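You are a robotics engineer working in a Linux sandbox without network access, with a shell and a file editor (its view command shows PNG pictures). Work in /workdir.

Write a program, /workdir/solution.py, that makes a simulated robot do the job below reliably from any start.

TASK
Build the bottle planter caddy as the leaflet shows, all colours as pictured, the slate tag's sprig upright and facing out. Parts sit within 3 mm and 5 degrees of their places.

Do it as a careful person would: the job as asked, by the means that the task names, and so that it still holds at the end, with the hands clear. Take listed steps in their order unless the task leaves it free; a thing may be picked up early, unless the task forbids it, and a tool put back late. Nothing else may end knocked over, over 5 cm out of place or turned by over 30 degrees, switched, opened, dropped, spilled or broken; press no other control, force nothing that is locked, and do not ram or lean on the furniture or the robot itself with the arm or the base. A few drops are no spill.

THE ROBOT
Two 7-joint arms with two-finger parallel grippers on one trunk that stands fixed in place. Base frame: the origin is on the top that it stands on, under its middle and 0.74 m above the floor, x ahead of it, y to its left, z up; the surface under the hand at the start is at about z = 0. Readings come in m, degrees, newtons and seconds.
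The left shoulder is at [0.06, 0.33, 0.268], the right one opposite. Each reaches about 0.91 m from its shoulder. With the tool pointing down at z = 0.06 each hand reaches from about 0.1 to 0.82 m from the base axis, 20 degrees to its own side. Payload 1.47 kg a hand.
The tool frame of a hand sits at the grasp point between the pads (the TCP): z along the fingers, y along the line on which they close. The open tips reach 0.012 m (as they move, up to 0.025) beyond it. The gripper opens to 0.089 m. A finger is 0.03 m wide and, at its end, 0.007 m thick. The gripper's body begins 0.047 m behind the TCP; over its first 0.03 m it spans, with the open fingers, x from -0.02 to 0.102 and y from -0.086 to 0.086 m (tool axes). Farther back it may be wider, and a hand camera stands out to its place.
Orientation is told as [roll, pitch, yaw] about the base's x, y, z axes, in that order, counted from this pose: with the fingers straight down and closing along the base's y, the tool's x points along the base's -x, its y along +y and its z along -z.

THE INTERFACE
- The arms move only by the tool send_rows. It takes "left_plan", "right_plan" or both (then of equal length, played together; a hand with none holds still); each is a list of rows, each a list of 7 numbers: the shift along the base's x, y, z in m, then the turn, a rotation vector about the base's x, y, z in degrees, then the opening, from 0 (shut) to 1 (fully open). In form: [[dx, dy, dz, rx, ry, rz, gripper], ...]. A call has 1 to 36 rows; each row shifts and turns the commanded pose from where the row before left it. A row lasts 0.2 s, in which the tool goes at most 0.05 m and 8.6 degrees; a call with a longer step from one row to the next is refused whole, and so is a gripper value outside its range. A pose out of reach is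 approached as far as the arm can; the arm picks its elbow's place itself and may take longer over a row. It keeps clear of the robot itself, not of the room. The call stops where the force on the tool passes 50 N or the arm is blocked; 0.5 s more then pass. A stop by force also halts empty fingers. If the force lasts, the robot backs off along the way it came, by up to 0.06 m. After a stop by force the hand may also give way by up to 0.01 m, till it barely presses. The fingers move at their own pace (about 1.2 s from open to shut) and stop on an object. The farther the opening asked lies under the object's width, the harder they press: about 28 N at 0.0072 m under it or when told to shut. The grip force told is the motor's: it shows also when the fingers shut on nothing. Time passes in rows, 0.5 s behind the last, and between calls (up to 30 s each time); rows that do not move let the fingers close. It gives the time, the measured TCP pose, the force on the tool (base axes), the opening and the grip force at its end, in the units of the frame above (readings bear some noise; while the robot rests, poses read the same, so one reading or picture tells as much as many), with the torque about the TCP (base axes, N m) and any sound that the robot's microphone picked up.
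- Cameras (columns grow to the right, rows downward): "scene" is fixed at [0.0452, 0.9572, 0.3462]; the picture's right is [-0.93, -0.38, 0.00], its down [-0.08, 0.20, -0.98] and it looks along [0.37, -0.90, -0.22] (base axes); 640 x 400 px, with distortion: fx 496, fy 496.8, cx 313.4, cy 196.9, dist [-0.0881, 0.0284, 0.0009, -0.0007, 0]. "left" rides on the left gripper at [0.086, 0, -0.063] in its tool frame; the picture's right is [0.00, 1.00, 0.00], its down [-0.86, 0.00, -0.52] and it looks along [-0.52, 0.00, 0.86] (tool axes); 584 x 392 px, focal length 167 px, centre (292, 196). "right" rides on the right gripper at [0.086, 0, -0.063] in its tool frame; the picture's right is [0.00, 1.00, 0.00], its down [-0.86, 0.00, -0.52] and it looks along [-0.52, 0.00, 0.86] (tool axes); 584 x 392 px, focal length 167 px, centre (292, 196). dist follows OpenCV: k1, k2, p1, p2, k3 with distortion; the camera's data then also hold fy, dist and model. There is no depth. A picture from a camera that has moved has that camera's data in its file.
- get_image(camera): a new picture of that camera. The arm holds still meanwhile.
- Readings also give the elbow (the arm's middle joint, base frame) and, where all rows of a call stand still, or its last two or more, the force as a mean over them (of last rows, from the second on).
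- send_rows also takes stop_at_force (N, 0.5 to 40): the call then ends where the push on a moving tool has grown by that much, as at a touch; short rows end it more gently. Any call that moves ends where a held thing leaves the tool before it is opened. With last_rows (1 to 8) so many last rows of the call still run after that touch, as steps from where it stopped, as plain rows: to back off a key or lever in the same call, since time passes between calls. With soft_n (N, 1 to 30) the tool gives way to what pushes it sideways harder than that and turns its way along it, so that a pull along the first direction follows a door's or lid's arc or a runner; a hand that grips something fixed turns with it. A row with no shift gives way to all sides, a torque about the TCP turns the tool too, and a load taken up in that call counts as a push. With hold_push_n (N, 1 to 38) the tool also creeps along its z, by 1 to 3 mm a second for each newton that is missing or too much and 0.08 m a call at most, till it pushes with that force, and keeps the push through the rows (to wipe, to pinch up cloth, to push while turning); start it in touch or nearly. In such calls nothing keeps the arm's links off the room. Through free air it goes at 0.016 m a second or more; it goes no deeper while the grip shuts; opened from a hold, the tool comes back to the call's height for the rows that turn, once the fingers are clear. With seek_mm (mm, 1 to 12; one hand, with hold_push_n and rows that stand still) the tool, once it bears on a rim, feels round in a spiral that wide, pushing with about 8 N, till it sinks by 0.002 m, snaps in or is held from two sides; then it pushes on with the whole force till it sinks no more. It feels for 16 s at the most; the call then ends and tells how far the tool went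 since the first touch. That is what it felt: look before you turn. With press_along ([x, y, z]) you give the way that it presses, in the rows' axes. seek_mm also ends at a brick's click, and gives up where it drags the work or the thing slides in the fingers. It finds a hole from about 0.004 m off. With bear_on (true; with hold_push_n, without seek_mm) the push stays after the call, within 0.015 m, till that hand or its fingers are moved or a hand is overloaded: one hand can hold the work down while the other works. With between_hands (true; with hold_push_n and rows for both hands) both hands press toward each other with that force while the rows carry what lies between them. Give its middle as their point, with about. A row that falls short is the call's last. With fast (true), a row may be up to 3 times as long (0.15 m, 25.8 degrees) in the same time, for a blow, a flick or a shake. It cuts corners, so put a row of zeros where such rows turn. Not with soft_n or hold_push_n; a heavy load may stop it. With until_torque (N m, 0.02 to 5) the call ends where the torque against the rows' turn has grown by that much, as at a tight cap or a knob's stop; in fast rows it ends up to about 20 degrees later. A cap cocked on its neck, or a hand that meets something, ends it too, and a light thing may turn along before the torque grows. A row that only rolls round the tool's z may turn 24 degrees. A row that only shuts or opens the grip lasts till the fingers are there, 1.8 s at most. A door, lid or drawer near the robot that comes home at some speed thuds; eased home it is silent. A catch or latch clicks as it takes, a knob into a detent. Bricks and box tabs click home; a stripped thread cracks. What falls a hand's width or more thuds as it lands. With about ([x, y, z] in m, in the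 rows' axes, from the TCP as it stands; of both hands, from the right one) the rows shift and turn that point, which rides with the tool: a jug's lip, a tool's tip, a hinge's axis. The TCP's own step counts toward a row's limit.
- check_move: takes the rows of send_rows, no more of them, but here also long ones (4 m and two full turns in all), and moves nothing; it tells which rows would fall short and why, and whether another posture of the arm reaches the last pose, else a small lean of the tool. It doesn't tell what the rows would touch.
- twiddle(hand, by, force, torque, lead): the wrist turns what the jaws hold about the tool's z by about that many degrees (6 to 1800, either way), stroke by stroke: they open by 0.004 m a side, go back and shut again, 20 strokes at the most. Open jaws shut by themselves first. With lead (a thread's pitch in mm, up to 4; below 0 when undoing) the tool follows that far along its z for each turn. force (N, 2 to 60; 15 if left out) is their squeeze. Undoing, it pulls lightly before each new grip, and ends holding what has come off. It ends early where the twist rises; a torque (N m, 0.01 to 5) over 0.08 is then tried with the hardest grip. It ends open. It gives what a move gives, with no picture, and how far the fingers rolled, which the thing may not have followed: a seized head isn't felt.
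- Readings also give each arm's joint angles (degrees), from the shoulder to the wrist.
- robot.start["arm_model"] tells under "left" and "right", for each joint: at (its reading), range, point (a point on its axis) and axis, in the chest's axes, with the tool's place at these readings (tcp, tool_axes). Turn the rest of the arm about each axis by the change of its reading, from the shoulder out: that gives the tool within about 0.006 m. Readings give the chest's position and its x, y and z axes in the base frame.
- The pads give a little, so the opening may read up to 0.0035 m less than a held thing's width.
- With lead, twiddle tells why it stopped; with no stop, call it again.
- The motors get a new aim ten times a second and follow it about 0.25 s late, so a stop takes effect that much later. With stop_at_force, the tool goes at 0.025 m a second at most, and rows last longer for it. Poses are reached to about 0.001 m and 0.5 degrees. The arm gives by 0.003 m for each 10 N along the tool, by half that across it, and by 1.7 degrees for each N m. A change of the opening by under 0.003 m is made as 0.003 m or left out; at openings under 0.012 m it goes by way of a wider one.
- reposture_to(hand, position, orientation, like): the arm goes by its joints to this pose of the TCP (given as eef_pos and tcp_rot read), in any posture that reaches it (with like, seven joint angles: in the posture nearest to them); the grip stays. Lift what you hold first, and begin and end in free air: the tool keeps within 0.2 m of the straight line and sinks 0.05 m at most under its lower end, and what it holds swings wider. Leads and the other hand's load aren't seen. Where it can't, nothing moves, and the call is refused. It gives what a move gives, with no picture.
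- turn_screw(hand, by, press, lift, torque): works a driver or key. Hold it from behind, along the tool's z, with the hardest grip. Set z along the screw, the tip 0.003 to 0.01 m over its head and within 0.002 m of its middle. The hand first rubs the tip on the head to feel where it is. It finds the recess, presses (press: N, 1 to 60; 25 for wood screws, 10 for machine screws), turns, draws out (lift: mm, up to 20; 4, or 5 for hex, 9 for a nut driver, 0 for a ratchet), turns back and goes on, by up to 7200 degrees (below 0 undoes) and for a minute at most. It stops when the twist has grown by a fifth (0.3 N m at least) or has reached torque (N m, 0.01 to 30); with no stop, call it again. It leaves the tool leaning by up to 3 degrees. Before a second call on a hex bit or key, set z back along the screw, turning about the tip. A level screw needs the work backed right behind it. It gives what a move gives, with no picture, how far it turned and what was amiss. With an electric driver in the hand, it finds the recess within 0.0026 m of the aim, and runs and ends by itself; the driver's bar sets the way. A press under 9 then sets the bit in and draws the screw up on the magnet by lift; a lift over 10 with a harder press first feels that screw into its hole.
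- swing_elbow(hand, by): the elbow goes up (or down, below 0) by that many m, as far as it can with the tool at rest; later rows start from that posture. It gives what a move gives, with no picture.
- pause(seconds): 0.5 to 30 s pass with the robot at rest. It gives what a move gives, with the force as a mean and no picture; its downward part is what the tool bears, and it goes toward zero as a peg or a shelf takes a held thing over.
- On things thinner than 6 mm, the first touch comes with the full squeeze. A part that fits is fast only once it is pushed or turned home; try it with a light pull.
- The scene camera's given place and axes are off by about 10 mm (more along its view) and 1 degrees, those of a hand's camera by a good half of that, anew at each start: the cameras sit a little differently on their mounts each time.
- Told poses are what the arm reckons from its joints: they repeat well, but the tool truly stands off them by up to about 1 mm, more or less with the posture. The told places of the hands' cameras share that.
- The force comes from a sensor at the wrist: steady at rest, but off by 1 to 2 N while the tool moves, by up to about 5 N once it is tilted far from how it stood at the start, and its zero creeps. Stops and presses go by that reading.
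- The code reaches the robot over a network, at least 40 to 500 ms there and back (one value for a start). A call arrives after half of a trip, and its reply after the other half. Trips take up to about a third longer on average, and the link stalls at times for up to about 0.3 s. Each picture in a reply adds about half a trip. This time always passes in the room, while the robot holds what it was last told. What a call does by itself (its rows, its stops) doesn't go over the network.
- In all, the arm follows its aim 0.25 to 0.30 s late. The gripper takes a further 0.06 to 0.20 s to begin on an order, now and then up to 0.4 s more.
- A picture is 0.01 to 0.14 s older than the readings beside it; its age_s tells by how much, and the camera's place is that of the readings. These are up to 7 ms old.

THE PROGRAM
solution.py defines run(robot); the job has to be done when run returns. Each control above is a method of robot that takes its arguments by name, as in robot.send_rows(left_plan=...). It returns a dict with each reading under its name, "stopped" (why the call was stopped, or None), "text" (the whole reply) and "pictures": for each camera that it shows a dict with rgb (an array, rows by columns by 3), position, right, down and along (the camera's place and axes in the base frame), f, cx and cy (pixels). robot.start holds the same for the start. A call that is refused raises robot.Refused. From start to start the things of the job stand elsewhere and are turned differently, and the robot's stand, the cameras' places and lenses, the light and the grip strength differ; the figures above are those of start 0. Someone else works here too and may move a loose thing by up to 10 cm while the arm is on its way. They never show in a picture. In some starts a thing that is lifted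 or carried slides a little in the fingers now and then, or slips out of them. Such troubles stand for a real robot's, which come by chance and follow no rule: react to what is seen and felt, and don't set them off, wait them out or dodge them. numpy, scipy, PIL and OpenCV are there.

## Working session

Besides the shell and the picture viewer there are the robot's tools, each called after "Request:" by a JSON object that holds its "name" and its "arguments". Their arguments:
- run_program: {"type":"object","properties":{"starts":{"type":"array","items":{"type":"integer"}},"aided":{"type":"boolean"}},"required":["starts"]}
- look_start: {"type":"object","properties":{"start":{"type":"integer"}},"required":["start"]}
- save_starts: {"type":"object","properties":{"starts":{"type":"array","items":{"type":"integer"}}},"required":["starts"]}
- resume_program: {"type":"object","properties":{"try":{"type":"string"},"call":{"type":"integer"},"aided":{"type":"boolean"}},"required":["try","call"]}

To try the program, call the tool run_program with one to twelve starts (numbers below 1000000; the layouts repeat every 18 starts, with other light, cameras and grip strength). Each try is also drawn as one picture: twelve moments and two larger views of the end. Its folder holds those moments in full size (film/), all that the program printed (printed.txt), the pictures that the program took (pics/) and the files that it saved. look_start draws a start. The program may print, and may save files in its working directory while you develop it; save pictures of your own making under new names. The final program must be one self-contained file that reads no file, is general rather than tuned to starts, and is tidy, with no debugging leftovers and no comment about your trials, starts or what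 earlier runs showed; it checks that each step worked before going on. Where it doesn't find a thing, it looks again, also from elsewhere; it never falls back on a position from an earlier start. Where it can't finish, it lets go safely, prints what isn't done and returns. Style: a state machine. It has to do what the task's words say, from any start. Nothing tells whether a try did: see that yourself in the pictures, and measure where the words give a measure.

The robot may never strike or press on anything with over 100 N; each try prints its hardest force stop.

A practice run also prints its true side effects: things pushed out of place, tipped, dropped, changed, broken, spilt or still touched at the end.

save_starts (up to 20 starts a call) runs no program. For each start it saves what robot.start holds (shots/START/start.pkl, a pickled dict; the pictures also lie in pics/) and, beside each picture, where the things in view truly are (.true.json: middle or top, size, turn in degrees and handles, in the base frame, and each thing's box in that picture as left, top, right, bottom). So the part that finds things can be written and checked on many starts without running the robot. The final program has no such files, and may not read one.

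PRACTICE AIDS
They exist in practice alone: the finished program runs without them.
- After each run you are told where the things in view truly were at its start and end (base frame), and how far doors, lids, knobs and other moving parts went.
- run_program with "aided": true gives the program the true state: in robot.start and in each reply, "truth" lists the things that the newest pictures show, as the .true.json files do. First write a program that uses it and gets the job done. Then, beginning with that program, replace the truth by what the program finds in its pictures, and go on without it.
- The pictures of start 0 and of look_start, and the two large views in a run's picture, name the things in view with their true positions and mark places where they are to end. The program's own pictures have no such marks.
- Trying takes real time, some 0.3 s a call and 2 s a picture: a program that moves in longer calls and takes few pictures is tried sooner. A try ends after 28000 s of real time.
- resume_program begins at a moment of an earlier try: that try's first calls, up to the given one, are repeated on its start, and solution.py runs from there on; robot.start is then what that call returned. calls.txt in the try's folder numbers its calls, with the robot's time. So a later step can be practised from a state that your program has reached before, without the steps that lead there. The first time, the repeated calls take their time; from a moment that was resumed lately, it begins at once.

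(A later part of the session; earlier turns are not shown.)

```bash
cd /workdir; ls; ls dev tmp/dev_bak2; wc -l dev/p*.py
```

```text
dev
e1.py
e2.py
e3.py
e4.py
explib.py
geo.py
kin.py
lay.py
m1.py
m2.py
m3.py
pics
runs
shots
showlog.py
solution.py
start0
tmp
tools_mont.py
dev:
ba.py
build.py
colstat.py
colstat2.py
colstat3.py
crops.py
debug.py
drops.py
edit1.py
exp.py
final.py
gen.py
lay2.py
lib.py
mkcal.py
p1_geometry.py
p2_kit.py
p3_vision.py
p4_scene.py
p5_arm.py
p6_plan.py
p7_job.py
showlog.py
showsurvey.py
sl.sh
survey_exp.py
t1.py
t10.py
t11.py
t12.py
t13.py
t14.py
t15.py
t16.py
t17.py
t18.py
t19.py
t2.py
t20.py
t21.py
t22.py
t23.py
t24.py
t3.py
t4.py
t5.py
t6.py
t7.py
t8.py
t9.py
timeline.py
x1.py
x2.py
x3.py
xdrop.py
xskip.py

tmp/dev_bak2:
ba.py
build.py
colstat.py
colstat2.py
colstat3.py
crops.py
debug.py
drops.py
exp.py
final.py
lay2.py
lib.py
mkcal.py
p1_geometry.py
p2_kit.py
p3_vision.py
p4_scene.py
p5_arm.py
p6_plan.py
p7_job.py
showlog.py
showsurvey.py
sl.sh
survey_exp.py
t1.py
t10.py
t11.py
t12.py
t13.py
t14.py
t15.py
t16.py
t17.py
t18.py
t19.py
t2.py
t20.py
t21.py
t22.py
t23.py
t3.py
t4.py
t5.py
t6.py
t7.py
t8.py
t9.py
timeline.py
x1.py
x2.py
x3.py
xdrop.py
xskip.py
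  209 dev/p1_geometry.py
  156 dev/p2_kit.py
  573 dev/p3_vision.py
   55 dev/p4_scene.py
  161 dev/p5_arm.py
  129 dev/p6_plan.py
  451 dev/p7_job.py
 1734 total
```

```bash
cd /workdir/dev; cat p1_geometry.py p2_kit.py
```

```text
"""Builds the bottle planter caddy with two arms, guided by the hand cameras.

The job is a state machine (class Job).  It surveys the table, then takes the leaflet's steps
in order; each part is planned for, looked at, gripped, carried, seated and checked.
Lengths are in metres and angles in degrees.  A pose is a 4 x 4 matrix in the robot's base frame.
"""
import copy
import functools
import itertools
import re

import cv2
import numpy as np
from scipy import ndimage
from scipy.optimize import least_squares
from scipy.spatial.transform import Rotation, Slerp

MM = 0.001
UP = np.array([0.0, 0.0, 1.0])


# ---------------------------------------------------------------------------------- poses

def pose(rotation=np.eye(3), place=(0, 0, 0)):
    result = np.eye(4)
    result[:3, :3], result[:3, 3] = rotation, place
    return result


def stack(rotations, places):
    result = np.tile(np.eye(4), (len(places), 1, 1))
    result[:, :3, :3], result[:, :3, 3] = rotations.as_matrix(), places
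    return result


def shift(x, y, z):
    return pose(place=(x, y, z))


def lifted(frame, height):
    return shift(0, 0, height) @ frame


def turn(axes, degrees):
    return pose(Rotation.from_euler(axes, degrees, degrees=True).as_matrix())


def nudge(step):
    """The pose for a shift and a rotation vector (radians)."""
    return pose(Rotation.from_rotvec(step[3:]).as_matrix(), step[:3])


def difference(start, end):
    """The shift and the rotation vector (radians) from one pose to another, in base axes."""
    return np.r_[end[:3, 3] - start[:3, 3], Rotation.from_matrix(end[:3, :3] @ start[:3, :3].T).as_rotvec()]


def apply(frame, points):
    return points @ np.swapaxes(frame[..., :3, :3], -1, -2) + frame[..., None, :3, 3]


def unit(vectors):
    return vectors / np.maximum(np.linalg.norm(vectors, axis=-1, keepdims=True), 1e-12)


def angle_between(a, b):
    return np.degrees(np.arccos(np.clip(np.sum(unit(a) * unit(b), -1), -1, 1)))


inverse = np.linalg.inv
TOOL_DOWN = turn('y', 180)


# --------------------------------------------------------------------------------- solids

def line(start, end, pitch=4 * MM):
    """Samples of a straight edge: rows of a point and its tangent."""
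    start, end = np.asarray(start, float), np.asarray(end, float)
    count = int(np.clip(np.linalg.norm(end - start) / pitch, 2, 30))
    along = (np.arange(count)[:, None] + 1) / (count + 1)
    return np.c_[start + along * (end - start), np.tile(unit(end - start), (count, 1))]


def circle(x, y, z, radius, count=36):
    angle = np.arange(count) * 2 * np.pi / count
    cos, sin = np.cos(angle), np.sin(angle)
    return np.c_[x + radius * cos, y + radius * sin, z + 0 * cos, -sin, cos, 0 * cos]


def rectangle(x, y, z, length, width):
    corners = [(x + i * length / 2, y + j * width / 2, z) for i, j in ((1, 1), (-1, 1), (-1, -1), (1, -1))]
    return np.vstack([line(corners[i - 1], corners[i]) for i in range(4)])


class Box:
    """A block between two corners, given in millimetres."""

    def __init__(self, corner, opposite):
        self.low, self.high = np.sort([corner, opposite], axis=0) * MM
        self.corners = np.array(list(itertools.product(*zip(self.low, self.high))))

    def distance(self, points):
        beyond = np.maximum(self.low - points, points - self.high)
        return np.linalg.norm(np.maximum(beyond, 0), axis=-1) + np.minimum(beyond.max(-1), 0)

    def skin(self, pitch):
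        steps = [np.linspace(a, b, int((b - a) / pitch) + 2) for a, b in zip(self.low, self.high)]
        points = np.array(list(itertools.product(*steps)))
        return points[self.distance(points) > -1e-6]

    def edges(self):
        return np.vstack([line(a, b) for a, b in itertools.combinations(self.corners, 2) if np.sum(a != b) == 1])

    def limbs(self, eye):
        return np.zeros((0, 6))


class Cone:
    """A cylinder or truncated cone round the z axis, given in millimetres."""

    def __init__(self, bottom, bottom_radius, top, top_radius):
        self.z, self.radius = np.array([bottom, top]) * MM, np.array([bottom_radius, top_radius]) * MM
        self.slope = (top_radius - bottom_radius) / (top - bottom)
        self.corners = np.vstack([circle(0, 0, z, r, 24)[:, :3] for z, r in zip(self.z, self.radius)])

    def radius_at(self, z):
        return self.radius[0] + self.slope * (z - self.z[0])

    def distance(self, points):
        z = points[..., 2]
        side = (np.hypot(points[..., 0], points[..., 1]) - self.radius_at(z)) / np.hypot(1, self.slope)
        end = np.maximum(self.z[0] - z, z - self.z[1])
        return np.where(np.minimum(side, end) > 0, np.hypot(side, end), np.maximum(side, end))

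    def skin(self, pitch):
        levels = np.linspace(*self.z, int(np.ptp(self.z) / pitch) + 2)
        return np.vstack([circle(0, 0, z, self.radius_at(z), 12)[:, :3] for z in levels])

    def limbs(self, eye):
        """The two lines along which the side turns away from the eye."""
        ratio = self.radius_at(eye[2]) / max(np.hypot(eye[0], eye[1]), 1e-6)
        if abs(ratio) > 0.9:
            return np.zeros((0, 6))
        angles = np.arctan2(eye[1], eye[0]) + np.array([-1, 1]) * np.arccos(ratio)
        return np.vstack([line(*[(r * np.cos(a), r * np.sin(a), z) for z, r in zip(self.z, self.radius)])
                          for a in angles])


class Shape:
    """A rigid body: convex solids, and the sharp edges that a camera can see on it."""

    def __init__(self, solids, edges=(np.zeros((0, 6)),), pitch=12 * MM):
        self.solids, self.edges = solids, np.vstack(edges)
        self.corners = np.vstack([solid.corners for solid in solids])
        self.skin = np.vstack([solid.skin(pitch) for solid in solids])
        self.middle = (self.corners.min(0) + self.corners.max(0)) / 2
        self.extent = np.ptp(self.corners, axis=0)
        self.size = np.linalg.norm(self.corners - self.middle, axis=1).max()

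    def distance(self, points):
        return np.min([solid.distance(points) for solid in self.solids], axis=0)

    def surface(self, count):
        """Evenly spread points on the surface, and the outward normals there."""
        points = np.vstack([solid.skin(4 * MM) for solid in self.solids])
        points = points[self.distance(points) > -MM]
        chosen, distances = [0], np.inf
        while len(chosen) < count:
            distances = np.minimum(distances, np.linalg.norm(points - points[chosen[-1]], axis=1))
            chosen.append(distances.argmax())
        steps = 1.5 * MM * np.eye(3)
        return points[chosen], unit(self.distance(points[chosen, None] + steps) - self.distance(points[chosen, None] - steps))

    def outline(self, eye):
        """The edge samples that the body itself does not hide from the eye."""
        samples = np.vstack([self.edges] + [solid.limbs(eye) for solid in self.solids])
        steps = np.array([2, 4, 7, 11, 16, 22, 30, 40, 52])[:, None, None] * MM
        depth = self.distance(samples[:, :3] + steps * unit(eye - samples[:, :3])).min(0)
        return samples[depth > -0.2 * MM]


# ---------------------------------------------------------------------------- the gripper

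FULL_OPENING = 89 * MM
FINGER_HALF_WIDTH = 15 * MM
HAND_BODY = [Box((-24, -53, -47), (30, 53, -77)), Box((-37, -53, -77), (37, 53, -150)),
             Box((75, -16, -62), (113, 16, -99)), Box((37, -16, -95), (100, 16, -135)),
             Box((-42, -42, -150), (42, 42, -230))]
BODY_SKIN = np.vstack([solid.skin(pitch * MM) for solid, pitch in zip(HAND_BODY, (12, 16, 12, 16, 25))])


def tip_reach(width):
    """How far the fingertips stand beyond the TCP at this opening."""
    return np.interp(width, np.array([0, 30, 54, 66, 78, 89]) * MM, np.array([25, 24.5, 22, 20, 16.5, 12]) * MM)


def fingers(width):
    """The solids of both fingers with their links, in the tool frame."""
    pad, tip = width / 2 / MM, tip_reach(width) / MM
    pieces = ((15, 0, 8, 0, 12), (15, 0, 12, 12, 40), (16, 0, 20, 40, 50), (16, 0, 29, 50, 62), (9, 8, 46, 56, 90))
    return [Box((-half, side * (pad + inner), tip - low), (half, side * (pad + outer), tip - high))
            for side in (1, -1) for half, inner, outer, low, high in pieces]


@functools.lru_cache(maxsize=None)
def hand_skin(width):
    return np.vstack([BODY_SKIN] + [solid.skin(9 * MM) for solid in fingers(width)])


# -------------------------------------------------------------------------------- the kit
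# Each part has its origin in the middle of its foot, with z up as it stands in the caddy.

BASE_TOP, BASE_FLOOR = 34 * MM, 14 * MM
POCKETS = [(x * MM, 8 * MM) for x in (-70, 0, 70)]
MORTISES = [(x * MM, 0.0) for x in (-122, 122)]
TAG_SLOT = (0.0, -39 * MM)
RACK_FLOOR = 12 * MM
NECK_ABOVE_CUP, PLANT_ABOVE_NECK = 17.5 * MM, 48.5 * MM
POT_HEIGHT, BOARD_SHOULDER = 36 * MM, 185 * MM

# A colour: a path in the plane of log(red / green) and log(blue / green), the path's half width,
# and the range of log brightness against the table.
COLOURS = {
    'green glass': ([(-0.6, -0.46), (-1.6, -1.38)], 0.18, (-2.6, 0.6)),
    'amber glass': ([(0.75, -0.55), (0.97, -0.98), (1.35, -0.45), (0.9, -0.42)], 0.17, (-2.0, 1.0)),
    'blue glass': ([(-0.2, 0.62), (-0.5, 1.3)], 0.18, (-2.4, 1.0)),
    'green plant': ([(-0.3, -0.5), (-0.6, -1.15)], 0.17, (-5.0, -1.6)),
    'purple plant': ([(0.45, 0.4), (0.9, 0.9)], 0.2, (-5.0, -1.6)),
    'yellow plant': ([(0.33, -0.75), (0.4, -1.35)], 0.16, (-4.2, -0.9)),
    'pot': ([(0.1, -0.1), (0.23, -0.35)], 0.09, (-3.8, -1.6)),
    'light wood': ([(0.23, -0.1), (0.35, -0.38)], 0.09, (-1.3, 0.7)),
    'wood': ([(0.26, -0.17), (0.72, -0.78)], 0.1, (-2.9, 0.5)),
    'walnut': ([(0.1, 0.23), (0.33, -0.04), (0.5, -0.2)], 0.075, (-2.6, -0.1)),
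    'slate': ([(-0.04, 0.24), (0.1, -0.1)], 0.12, (-4.5, -1.1)),
}


class Hold:
    """Where the pads may take a part: their middle and the part's width there (mm), the tool's yaw
    and roll, the angles by which it may lean about the line on which the pads close, and a cost."""

    def __init__(self, middle, width, yaw=0, roll=0, leans=range(-50, 51, 10), cost=0.0):
        self.frame = shift(*np.multiply(middle, MM)) @ turn('xz', (roll, yaw))
        self.width, self.leans, self.cost = width * MM, leans, cost


class Kind:
    """What the parts of one kind share.

    rests: the poses in which it usually lies (a tilt and a level), before any turn about the vertical.
    perches: the tilts at which it may be put down on the table, to be taken anew.
    twins: the turns that leave the part looking the same.
    depth: how far it sinks into its seat.
    funnel: whether that seat is a cone in which it has to centre itself.
    """

    def __init__(self, name, shape, rests, perches, twins, holds, depth=BASE_TOP - BASE_FLOOR, funnel=False):
        self.name, self.shape, self.twins, self.holds = name, shape, np.array(twins), holds
        self.depth, self.funnel = depth, funnel
        self.rests = [self.resting(tilt, level) for tilt, level in rests]
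        self.perches = [self.resting(tilt, 0) for tilt in perches]
        self.round = len(twins) > 4

    def resting(self, tilt, level):
        """The pose at which the tilted part stands on a level, with its middle over the origin."""
        frame = turn('xy', tilt) @ shift(*-self.shape.middle)
        return lifted(frame, level - apply(frame, self.shape.corners)[:, 2].min())


def block_shape(boxes, marks=()):
    return Shape(boxes, [box.edges() for box in boxes] + list(marks))


def rim(height):
    return [circle(0, 0, height * MM, 27 * MM), circle(0, 0, height * MM, 24 * MM)]


NO_TURN = [np.eye(4)]
HALF_TURN = [np.eye(4), turn('z', 180)]
ANY_TURN = [turn('z', angle) for angle in range(0, 360, 10)]
STANDING, IN_RACK = ((0, 0), 0), ((0, 0), RACK_FLOOR)
STEEP = [*range(60, 181, 15), *range(-165, -59, 15)]

BASE = Kind('base',
            Shape([Box((-140, -52, 0), (140, 52, 34))],
                  [rectangle(0, 0, BASE_TOP, 280 * MM, 104 * MM), rectangle(*TAG_SLOT, BASE_TOP, 61.2 * MM, 5.8 * MM)]
                  + [circle(*at, BASE_TOP, 27.75 * MM) for at in POCKETS]
                  + [rectangle(*at, BASE_TOP, 12.6 * MM, 44.6 * MM) for at in MORTISES]),
            [STANDING], [], NO_TURN,
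            [Hold((x, 8, 29), 23, yaw, leans=[0]) for x in (-35, 35) for yaw in (-90, 90)])
CUP = Kind('cup',
           Shape([Cone(0, 27, 70, 27)], rim(70) + [circle(0, 0, 0, 27 * MM)]),
           [STANDING, ((0, 90), 0)], [(0, 0), (0, 90)], ANY_TURN,
           [Hold((0, 0, 52), 54), Hold((0, 0, 30), 54, leans=STEEP, cost=2)])
NECK = Kind('neck',
            Shape([Cone(0, 11, 30, 11), Cone(30, 11, 55, 27), Cone(55, 27, 80, 27)], rim(80) + [circle(0, 0, 0, 11 * MM, 12)]),
            [STANDING, IN_RACK, ((0, 73.8), 0)], [(0, 0), (0, 73.8)], ANY_TURN,
            [Hold((0, 0, 68), 54), Hold((0, 0, 66), 54, leans=STEEP, cost=2), Hold((0, 0, 12), 22, leans=STEEP, cost=3)],
            depth=70 * MM - NECK_ABOVE_CUP, funnel=True)
PLANT = Kind('succulent',
             Shape([Cone(0, 19, 36, 20.5), Cone(36, 23, 48, 23), Cone(48, 23, 60, 12)],
                   [circle(0, 0, 0, 19 * MM), circle(0, 0, 46 * MM, 23 * MM)]),
             [STANDING, ((0, 80), 0)], [(0, 0), (0, 80)], ANY_TURN,
             [Hold((0, 0, 48), 50), Hold((0, 0, 16), 40, leans=STEEP, cost=2)],
             depth=80 * MM - PLANT_ABOVE_NECK, funnel=True)
TAG = Kind('tag',
           block_shape([Box((-30, -2.5, 0), (30, 2.5, 50))]),
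           [IN_RACK, STANDING, ((90, 0), 0)], [(0, 0), (0, 90), (0, -90)], NO_TURN,
           [Hold((0, y, 43), 60, 90, leans=range(-35, 1, 5), cost=-y / 20) for y in (0, -4, -8)]
           + [Hold((0, -16.2 * side, 41), 60, 90 * side, leans=[-45, -40], cost=3) for side in (1, -1)]
           + [Hold((0, 0, 42), 5, yaw, leans=[-20, 0, 20], cost=1) for yaw in (0, 180)]
           + [Hold((0, 0, 25), 5, yaw, leans=[-135, -45, 45, 135], cost=3) for yaw in (0, 180)])
BOARD = Kind('end board',
             block_shape([Box((-6, -22, 0), (6, 22, 185)), Box((-6, -8, 185), (6, 8, 205))]),
             [IN_RACK, ((0, 90), 0)], [(0, 90)], HALF_TURN,
             [Hold((0, 0, 160), 12, 90), Hold((0, 0, 165), 44, cost=0.5)]
             + [Hold((-14, 0, z), 44, leans=range(-55, -34, 5), cost=cost) for z, cost in ((160, 2), (120, 3))]
             + [Hold((-6.5, 0, z), 44, yaw, leans=[-90 * side], cost=3) for z in (50, 100, 150) for yaw, side in ((0, 1), (180, -1))])
HANDLE = Kind('handle',
              block_shape([Box((-140, -16, 0), (140, 16, 14))], [rectangle(*at, 14 * MM, 12.8 * MM, 16.8 * MM) for at in MORTISES]),
              [IN_RACK, STANDING], [(0, 0), (55, 0), (-55, 0)], HALF_TURN,
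              [Hold((x, 0, 14), 32, leans=[0], cost=abs(x + 35) / 30) for x in (-20, -35, -50, -90)]
              + [Hold((x, 0, 9), 34, roll=roll, leans=[0], cost=2) for x in (-20, -35, -50) for roll in (-12, 12)]
              + [Hold((x, -10 * side, 7), 14, roll=90 * side, leans=[0], cost=3) for x in (0, -50) for side in (1, -1)])


class Part:
    """One part of the kit, with its seat in the base's frame."""

    def __init__(self, name, kind, colour, seat=None):
        self.name, self.kind, self.colour, self.seat = name, kind, colour, seat
        self.shape = kind.shape
        self.pose = None        # where it is, if that is known
        self.last_seen = None   # where it was when it was lost
        self.origin = None      # where it stood at first
        self.waypoint = None    # where it is to go before it goes to its seat
        self.merit = 0.0        # how well the pictures showed it at first
        self.askew = False      # whether it has fallen, and may lean on something
        self.tries, self.seated = 0, False

    def middle(self):
        return apply(self.pose, self.shape.middle[None])[0]

    def top(self):
        return apply(self.pose, self.shape.corners)[:, 2].max()

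    def lose(self):
        self.last_seen, self.pose, self.waypoint, self.seated = self.pose, None, None, False


def leaflet_parts():
    """The parts in the leaflet's order.  Colours run from left to right as seen from the tag."""
    glasses, plants = ('green', 'amber', 'blue'), ('green', 'purple', 'yellow')
    neck_level = BASE_FLOOR + NECK_ABOVE_CUP
    rows = ((CUP, glasses, 'glass', BASE_FLOOR), (NECK, glasses, 'glass', neck_level),
            (PLANT, plants, 'plant', neck_level + PLANT_ABOVE_NECK))
    parts = [Part('base', BASE, 'light wood')]
    for kind, hues, stuff, level in rows:
        parts += [Part(f'{hue} {kind.name}', kind, f'{hue} {stuff}', shift(*at, level)) for hue, at in zip(hues, POCKETS)]
    parts.append(Part('slate tag', TAG, 'slate', shift(*TAG_SLOT, BASE_FLOOR)))
    parts += [Part(f'{side} end board', BOARD, 'wood', shift(*at, BASE_FLOOR)) for side, at in zip(('left', 'right'), MORTISES)]
    parts.append(Part('handle', HANDLE, 'walnut', shift(0, 0, BASE_FLOOR + BOARD_SHOULDER)))
    return parts
```

```bash
cd /workdir/dev; sed -n 1,330p p3_vision.py
```

```text
# ------------------------------------------------------------------------------- pictures

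MOUNT_ERROR = np.r_[[6 * MM] * 3, np.radians([0.6] * 3)]
LINEAR_LIGHT = np.float32((np.arange(256) / 255) ** 2.2)


class Camera:
    """A hand camera: how it truly sits against its told place, and its colour cast."""

    def __init__(self):
        self.error = np.eye(4)
        self.cast = np.zeros(3, np.float32)


class View:
    """One picture, with the tool's pose and the fingers' opening when it was taken."""

    def __init__(self, camera, picture, tool, width):
        self.camera, self.rgb, self.tool, self.width = camera, np.uint8(picture['rgb']), tool, width
        axes = Rotation.from_matrix(np.array([picture[key] for key in ('right', 'down', 'along')]).T)
        self.told = pose(axes.as_matrix(), picture['position'])
        self.lens = np.array([[picture['f'], 0, picture['cx'] - 0.5], [0, picture['f'], picture['cy'] - 0.5], [0, 0, 1]])
        self.matched = {}
        self.load = ()

    @property
    def light(self):
        return cv2.LUT(self.rgb, LINEAR_LIGHT)

    @property
    def smooth(self):
        return cv2.GaussianBlur(self.light, (0, 0), 0.7) + np.float32(0.002)

    @property
    def pose(self):
        return self.told @ self.camera.error

    @property
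    def eye(self):
        return self.pose[:3, 3]

    def project(self, points):
        """Pixels and depths of points in the base frame."""
        scaled = apply(inverse(self.pose), points) @ self.lens.T
        return scaled[..., :2] / np.maximum(scaled[..., 2:], 0.01), scaled[..., 2]

    def homography(self, origin, across, down):
        """Maps the cells of a plane, given by its origin and two steps, to pixels."""
        return self.lens @ self.pose[:3, :3].T @ np.array([across, down, origin - self.eye]).T

    def silhouette(self, solids, frame, margin=0):
        mask = np.zeros(self.rgb.shape[:2], np.uint8)
        for solid in solids:
            pixels, depth = self.project(apply(frame, solid.corners))
            if depth.max() > 0.02:
                cv2.fillConvexPoly(mask, cv2.convexHull(np.int32(pixels * 8)), 1, shift=3)
        return cv2.dilate(mask, np.ones((2 * margin + 1,) * 2, np.uint8)) > 0

    def clear(self, blockers=()):
        """The pixels that neither the gripper, its load nor one of the given parts covers."""
        covered = self.silhouette(fingers(self.width) + HAND_BODY[:1], self.tool, 3)
        for part in (*self.load, *blockers):
            covered |= self.silhouette(part.shape.solids, part.pose, 2)
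        return ~covered

    def table_light(self):
        """The log colours of the brighter pixels that lie where the table is."""
        grid = np.mgrid[0.04:0.5:0.01, -0.35:0.35:0.01, 0:1].reshape(3, -1).T + (0, self.eye[1], 0)
        pixels = self.project(grid)[0]
        colours = np.log(sample(self.smooth, pixels[sample(self.clear(), pixels)]))
        return colours[colours[:, 1] >= np.percentile(colours[:, 1], 55)] if len(colours) else np.zeros((1, 3))

    def likeness(self, colour):
        """How well each pixel matches one of COLOURS, from 0 to 1."""
        if colour not in self.matched:
            self.matched = dict([*self.matched.items()][-1:] + [(colour, self.match(colour))])
        return self.matched[colour]

    def match(self, colour):
        path, half_width, (darkest, brightest) = COLOURS[colour]
        light = self.smooth * np.exp(-self.camera.cast - max(float(np.median(self.table_light()[:, 1])), -1.6))
        peak = np.maximum(np.maximum(light[..., 0], light[..., 1]), light[..., 2])
        red, green, blue = cv2.split(np.log(light + 0.15 * peak[..., None]))
        stray = np.inf
        for (u0, v0), (u1, v1) in zip(path, path[1:]):
            u, v, du, dv = red - green - u0, blue - green - v0, u1 - u0, v1 - v0
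            along = np.clip((u * du + v * dv) / (du * du + dv * dv), 0, 1)
            stray = np.minimum(stray, ((u - along * du) ** 2 + (v - along * dv) ** 2) / half_width ** 2)
        stray += ((np.log(peak) - np.clip(np.log(peak), darkest, brightest)) / 0.3) ** 2
        return 1 / (1 + stray * stray * stray)


def sample(image, pixels):
    """The image's values at the nearest pixels; zero outside it."""
    columns, rows = np.rint(pixels).astype(int).T
    inside = (columns >= 0) & (columns < image.shape[1]) & (rows >= 0) & (rows < image.shape[0])
    values = np.zeros((len(pixels), *image.shape[2:]), image.dtype)
    values[inside] = image[rows[inside], columns[inside]]
    return values


def warp(image, homography, size):
    """Resamples a picture on a plane.  What lies behind the camera comes out as zero."""
    result = cv2.warpPerspective(image, homography, size, flags=cv2.WARP_INVERSE_MAP | cv2.INTER_LINEAR)
    a, b, c = homography[2]
    result[a * np.arange(size[0]) + c < -b * np.arange(size[1])[:, None]] = 0
    return result


def balance_colour(camera, views):
    """Takes the camera's colour cast from the table, which is nearly white."""
    casts = []
    for view in views:
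        colours = view.table_light()
        colours = colours[colours.max(1) < -0.05]
        if len(colours) > 50:
            casts.append(np.median(colours - colours[:, 1:2], axis=0))
    if casts:
        camera.cast = np.median(casts, axis=0).astype(np.float32)


def table_features(view):
    """Distinct spots in a picture that is redrawn as from above: their places, rays and looks."""
    sift, cell, cells = cv2.SIFT_create(900, contrastThreshold=0.015, enable_precise_upscale=True), 2 * MM, 440
    corner = view.eye[:2] - cells * cell / 2
    plane = view.homography(np.r_[corner, 0], (cell, 0, 0), (0, cell, 0))
    free = cv2.erode(np.uint8(view.clear()), np.ones((15, 15)), borderValue=0)
    grey = warp(cv2.cvtColor(view.rgb, cv2.COLOR_RGB2GRAY), plane, (cells, cells))
    keys = list({key.pt: key for key in sift.detect(grey, warp(free, plane, (cells, cells)))}.values())
    for key in keys:
        key.angle = 0
    keys, looks = sift.compute(grey, keys)
    spots = np.array([(*key.pt, 1) for key in keys]).reshape(-1, 3)
    return corner + cell * spots[:, :2], unit(spots @ (inverse(view.lens) @ plane).T), looks


def calibrate_on_features(camera, views):
    """Finds the camera's mounting error at which the rays to matching features meet."""
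    matches = []
    for (one, (places, rays, looks)), (other, (other_places, other_rays, other_looks)) in itertools.combinations(
            [(view, table_features(view)) for view in views], 2):
        baseline = (other.eye - one.eye)[:2]
        if np.linalg.norm(baseline) < 0.4 and min(len(places), len(other_places)) > 10:
            parallax = places[:, None] - other_places
            lengthwise = np.clip(parallax @ baseline / (baseline @ baseline + 1e-9), 0, 0.5)
            plausible = np.linalg.norm(parallax - lengthwise[..., None] * baseline, axis=2) < 0.035
            matches += [(one.told, other.told, rays[pair[0].queryIdx], other_rays[pair[0].trainIdx])
                        for pair in cv2.BFMatcher().knnMatch(looks, other_looks, k=2, mask=np.uint8(plausible))
                        if len(pair) == 2 and pair[0].distance < min(0.6 * pair[1].distance, 200)]
    if len(matches) < 50:
        return
    first, second, first_rays, second_rays = map(np.array, zip(*matches))

    def misses(error, tolerance):
        a, b = first @ nudge(error), second @ nudge(error)
        ray_a, ray_b = np.einsum('nij,nj->ni', a[:, :3, :3], first_rays), np.einsum('nij,nj->ni', b[:, :3, :3], second_rays)
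        normal_a, normal_b = (np.cross(b[:, :3, 3] - a[:, :3, 3], ray) for ray in (ray_a, ray_b))
        pixels = views[0].lens[0, 0] * np.sum(normal_a * ray_b, 1) / np.sqrt(np.sum(normal_a ** 2 + normal_b ** 2, 1))
        return np.r_[pixels / np.hypot(pixels, tolerance), error / MOUNT_ERROR]

    error = np.zeros(6)
    for tolerance in (5, 2, 1, 0.5):
        error = least_squares(misses, error, x_scale=0.01, args=(tolerance,)).x
    camera.error = nudge(error)


# ------------------------------------------------------------------------- finding a part

CELL = 3 * MM
LEAST_MERIT = 0.06
OVERTURNS = {kind: shift(0, 0, height * MM) @ turn('y', 180) for kind, height in ((CUP, 70), (TAG, 50), (BOARD, 185), (HANDLE, 14))}
DOUBTS = {BASE: [shift(0, 16 * MM, 0) @ turn('z', 180)], CUP: [OVERTURNS[CUP]],
          BOARD: [turn('z', -20), turn('z', 20), OVERTURNS[BOARD]]}


class Area:
    """A grid of square cells on the table; rows run along x and columns along y."""

    def __init__(self, low, high, cell=CELL):
        self.low, self.cell = np.array(low, float), cell
        self.counts = tuple(int(n) for n in np.ceil((np.array(high) - self.low) / cell))
        self.x, self.y = self.low[:, None, None] + np.indices(self.counts) * cell

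    def picture(self, view, image, height):
        plane = view.homography(np.r_[self.low, height], (0, self.cell, 0), (self.cell, 0, 0))
        return warp(image, plane, self.counts[::-1])

    def points(self, height):
        return np.dstack([self.x, self.y, np.full(self.counts, height)])


class ColourCloud:
    """For each place in an area, the share of the views that show a given colour there."""

    def __init__(self, views, colour, area, blockers=()):
        self.area, self.layers, self.sources = area, {}, []
        for view in views:
            away = np.hypot(area.x - view.eye[0], area.y - view.eye[1]) / view.eye[2]
            if away.min() < 1:
                clear = np.float32(view.clear(blockers))
                self.sources.append((view, np.dstack([view.likeness(colour) * clear, clear]),
                                     np.float32(np.exp(-(away / 0.7) ** 2))[..., None]))

    def layer(self, height):
        key = round(height / (2 * MM))
        if key not in self.layers:
            total = np.zeros((*self.area.counts, 2), np.float32)
            for view, image, weight in self.sources:
                total += self.area.picture(view, image, key * 2 * MM) * weight
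            self.layers[key] = (total[..., 0] / (total[..., 1] + 0.05)) ** 2
        return self.layers[key]


def stencil(kind, frame, height):
    """A kernel for one level of a posed part: positive inside it and negative just outside."""
    reach = np.ceil((kind.shape.size + 15 * MM) / CELL) * CELL
    points = apply(inverse(frame), Area((-reach, -reach), (reach + CELL / 2,) * 2).points(height))
    distance = kind.shape.distance(points)
    inside, outside = distance < 0.5 * MM, (distance > 4 * MM) & (distance < 13 * MM)
    if kind is BASE:
        holes = np.any([np.hypot(points[..., 0] - x, points[..., 1] - y) < 26 * MM for x, y in POCKETS], axis=0)
        inside, outside = inside & ~holes, outside | holes
    return np.float32(inside / max(inside.sum(), 1) - outside / max(outside.sum(), 1))


def proposals(kind, cloud):
    """The poses, best first, at which the part's shape matches the colour cloud."""
    found = []
    for rest in kind.rests:
        heights = apply(rest, kind.shape.corners)[:, 2]
        top, tall = heights.max() - MM, np.ptp(heights)
        upright = abs(rest[2, 2]) > 0.99
        levels = ([top] if tall < 0.04 or upright and kind in (CUP, NECK) else top - tall * np.array([0.15, 0.35, 0.55]))
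        step = 360 if kind.round and upright else 4 if kind.shape.size > 0.12 else 12
        best, best_yaw = np.full(cloud.area.counts, -1.0), np.zeros(cloud.area.counts)
        for yaw in range(0, 180 if len(kind.twins) == 2 and upright else 360, step):
            frame = turn('z', yaw) @ rest
            score = np.mean([cv2.filter2D(cloud.layer(z), -1, stencil(kind, frame, z), borderType=cv2.BORDER_CONSTANT)
                             for z in levels], axis=0)
            best_yaw[score > best] = yaw
            best = np.maximum(best, score)
        peaks = np.argwhere((best == ndimage.maximum_filter(best, 13)) & (best > 0.06))
        for cell in sorted(map(tuple, peaks), key=lambda cell: -best[cell])[:4]:
            found.append((best[cell], shift(cloud.area.x[cell], cloud.area.y[cell], 0) @ turn('z', best_yaw[cell]) @ rest))
    return [frame for _, frame in sorted(found, key=lambda item: -item[0])]


def jolts(shape, random, count, size):
    """Random small motions about a shape's middle, each of which moves its ends by about that size."""
    levers = np.maximum(np.roll(shape.extent, 1), np.roll(shape.extent, 2)) / 2
    shifts, turns = random.normal(size=(2, count, 3)) * size
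    return shift(*shape.middle) @ stack(Rotation.from_rotvec(0.7 * turns / levers), 0.7 * shifts) @ shift(*-shape.middle)


def tumbled_proposals(part, views, area, known):
    """Poses of any tilt and height at which the part's shape matches the colours: random ones, improved by trial."""
    shape, random = part.shape, np.random.default_rng(0)
    heights = np.arange(0, 0.2 + shape.size / 2, 4 * MM)
    clouds = [ColourCloud(views, colour, area, [other for other in known if other.colour == colour])
              for colour in [part.colour] + ['pot'] * (part.kind is PLANT)]
    own, *pot = (np.pad(np.dstack([cloud.layer(z) for z in heights]), 1) for cloud in clouds)
    volumes = np.array([np.maximum(own, pot[0] / 2), pot[0], np.maximum(own, pot[0])] if pot else [own, own])
    volumes[:-1, :, :, 0] = -1
    cell = np.array([area.cell, area.cell, heights[1]])
    corner = np.r_[area.low, 0] - cell
    points, normals = shape.surface(120 if shape.size > 0.1 else 70)
    in_pot = np.int32((points[:, 2] < POT_HEIGHT) & (part.kind is PLANT))

    def read(volume, places):
        x, y, z = np.moveaxis(np.clip(np.rint((places - corner) / cell).astype(int), 0, np.array(own.shape) - 1), -1, 0)
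        return volumes[volume, x, y, z]

    def score(frames):
        sideways = 1.05 - (frames[:, 2, :3] @ normals.T) ** 2
        return (read(in_pot, apply(frames, points - 1.5 * MM * normals)).mean(1)
                - np.average(read(-1, apply(frames, points + 7 * MM * normals)), axis=1, weights=sideways))

    nearness = np.pad(np.exp(-np.hypot(area.x - area.x.mean(), area.y - area.y.mean()) / (np.ptp(area.y) / 5)), 1)
    odds = np.maximum(volumes[-1] - ndimage.uniform_filter(volumes[-1], (31, 31, 1)), 0) ** 1.5 * nearness[..., None] + 1e-12
    seeds = np.array(np.unravel_index(random.choice(odds.size, 2500, p=odds.ravel() / odds.sum()), odds.shape)).T
    frames = stack(Rotation.random(len(seeds), random), corner + seeds * cell) @ shift(*-shape.middle)
    scores = score(frames)
    for size in np.geomspace(12 * MM + shape.size / 8, 2 * MM, 100):
        trials = frames @ jolts(shape, random, len(frames), size)
        results = score(trials)
        frames[results > scores] = trials[results > scores]
        scores = np.maximum(scores, results)
    marks = apply(frames, shape.middle + np.diag(shape.extent / 2 * ((0, 0, 1) if part.kind.round else 1)))
    found = []
    while len(found) < 24 and scores.max() > 0:
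        best = scores.argmax()
        apart = np.linalg.norm(marks - marks[best], axis=2)
        scores *= np.where(apart.max(1) < 13 * MM, 0, np.where(apart.mean(1) < 1.5 * shape.size, 0.9, 1))
        if not any(overlap(part, frames[best], other) for other in known):
            found.append(frames[best])
    return found


# ------------------------------------------------------------------------ measuring a part

def edge_equations(view, clear, shape, frame, window):
    """Looks for each model edge in the picture, within a window across it.

    Returns the edge points, how many pixels each moves across its edge for a shift of the point,
    how many pixels the edge that was found lies off, and how distinct it is (0 to 1).
    """
    samples = shape.outline(apply(inverse(frame), view.eye[None])[0])
    points, tangents = apply(frame, samples[:, :3]), samples[:, 3:] @ frame[:3, :3].T
    pixels, depth = view.project(points)
    seen = sample(clear, pixels) & (depth > 0.03) & (angle_between(tangents, points - view.eye) % 170 > 10)
    heights = apply(frame, shape.corners)[:, 2]
    if frame[2, 2] > 0.9 and heights.min() > 8 * MM and heights.max() > BASE_TOP + 20 * MM:
        seen &= points[:, 2] > BASE_TOP
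    points, tangents, pixels, depth = points[seen], tangents[seen], pixels[seen], depth[seen]
    if not len(points):
        return np.zeros((0, 3)), np.zeros((0, 3)), np.zeros(0), np.zeros(0)
    along = unit(view.project(points + 0.1 * MM * tangents)[0] - pixels)
    across = np.c_[-along[:, 1], along[:, 0]]
    slopes = np.stack([np.sum((view.project(points + 0.01 * MM * axis)[0] - pixels) * across, 1)
                       for axis in np.eye(3)], 1) / (0.01 * MM)
    reach = np.clip(window * np.linalg.norm(slopes, axis=1), 1.2, 14)[:, None]
    offsets = np.arange(-np.ceil(reach.max()) - 2, np.ceil(reach.max()) + 2.1, 0.25)
    probes, light = pixels[:, None] + offsets[:, None] * across[:, None], view.light
    profile = sum(cv2.remap(light, np.float32(probes + side * along[:, None]), None, cv2.INTER_CUBIC,
                            borderMode=cv2.BORDER_REPLICATE) for side in (-1, 0, 1)) / 3
    steep = np.linalg.norm(ndimage.gaussian_filter1d(profile, 2.2, axis=1, order=1), axis=2)
    contrast = 4 * steep / (np.linalg.norm(ndimage.gaussian_filter1d(profile, 4, axis=1), axis=2) + 0.03)
    distinct = contrast ** 2 / (contrast ** 2 + 0.1 ** 2)
    peak = (steep >= np.roll(steep, 1, 1)) & (steep >= np.roll(steep, -1, 1)) & (np.abs(offsets) <= reach)
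    merit = peak * distinct * np.exp(-0.5 * (offsets / reach) ** 2)
```

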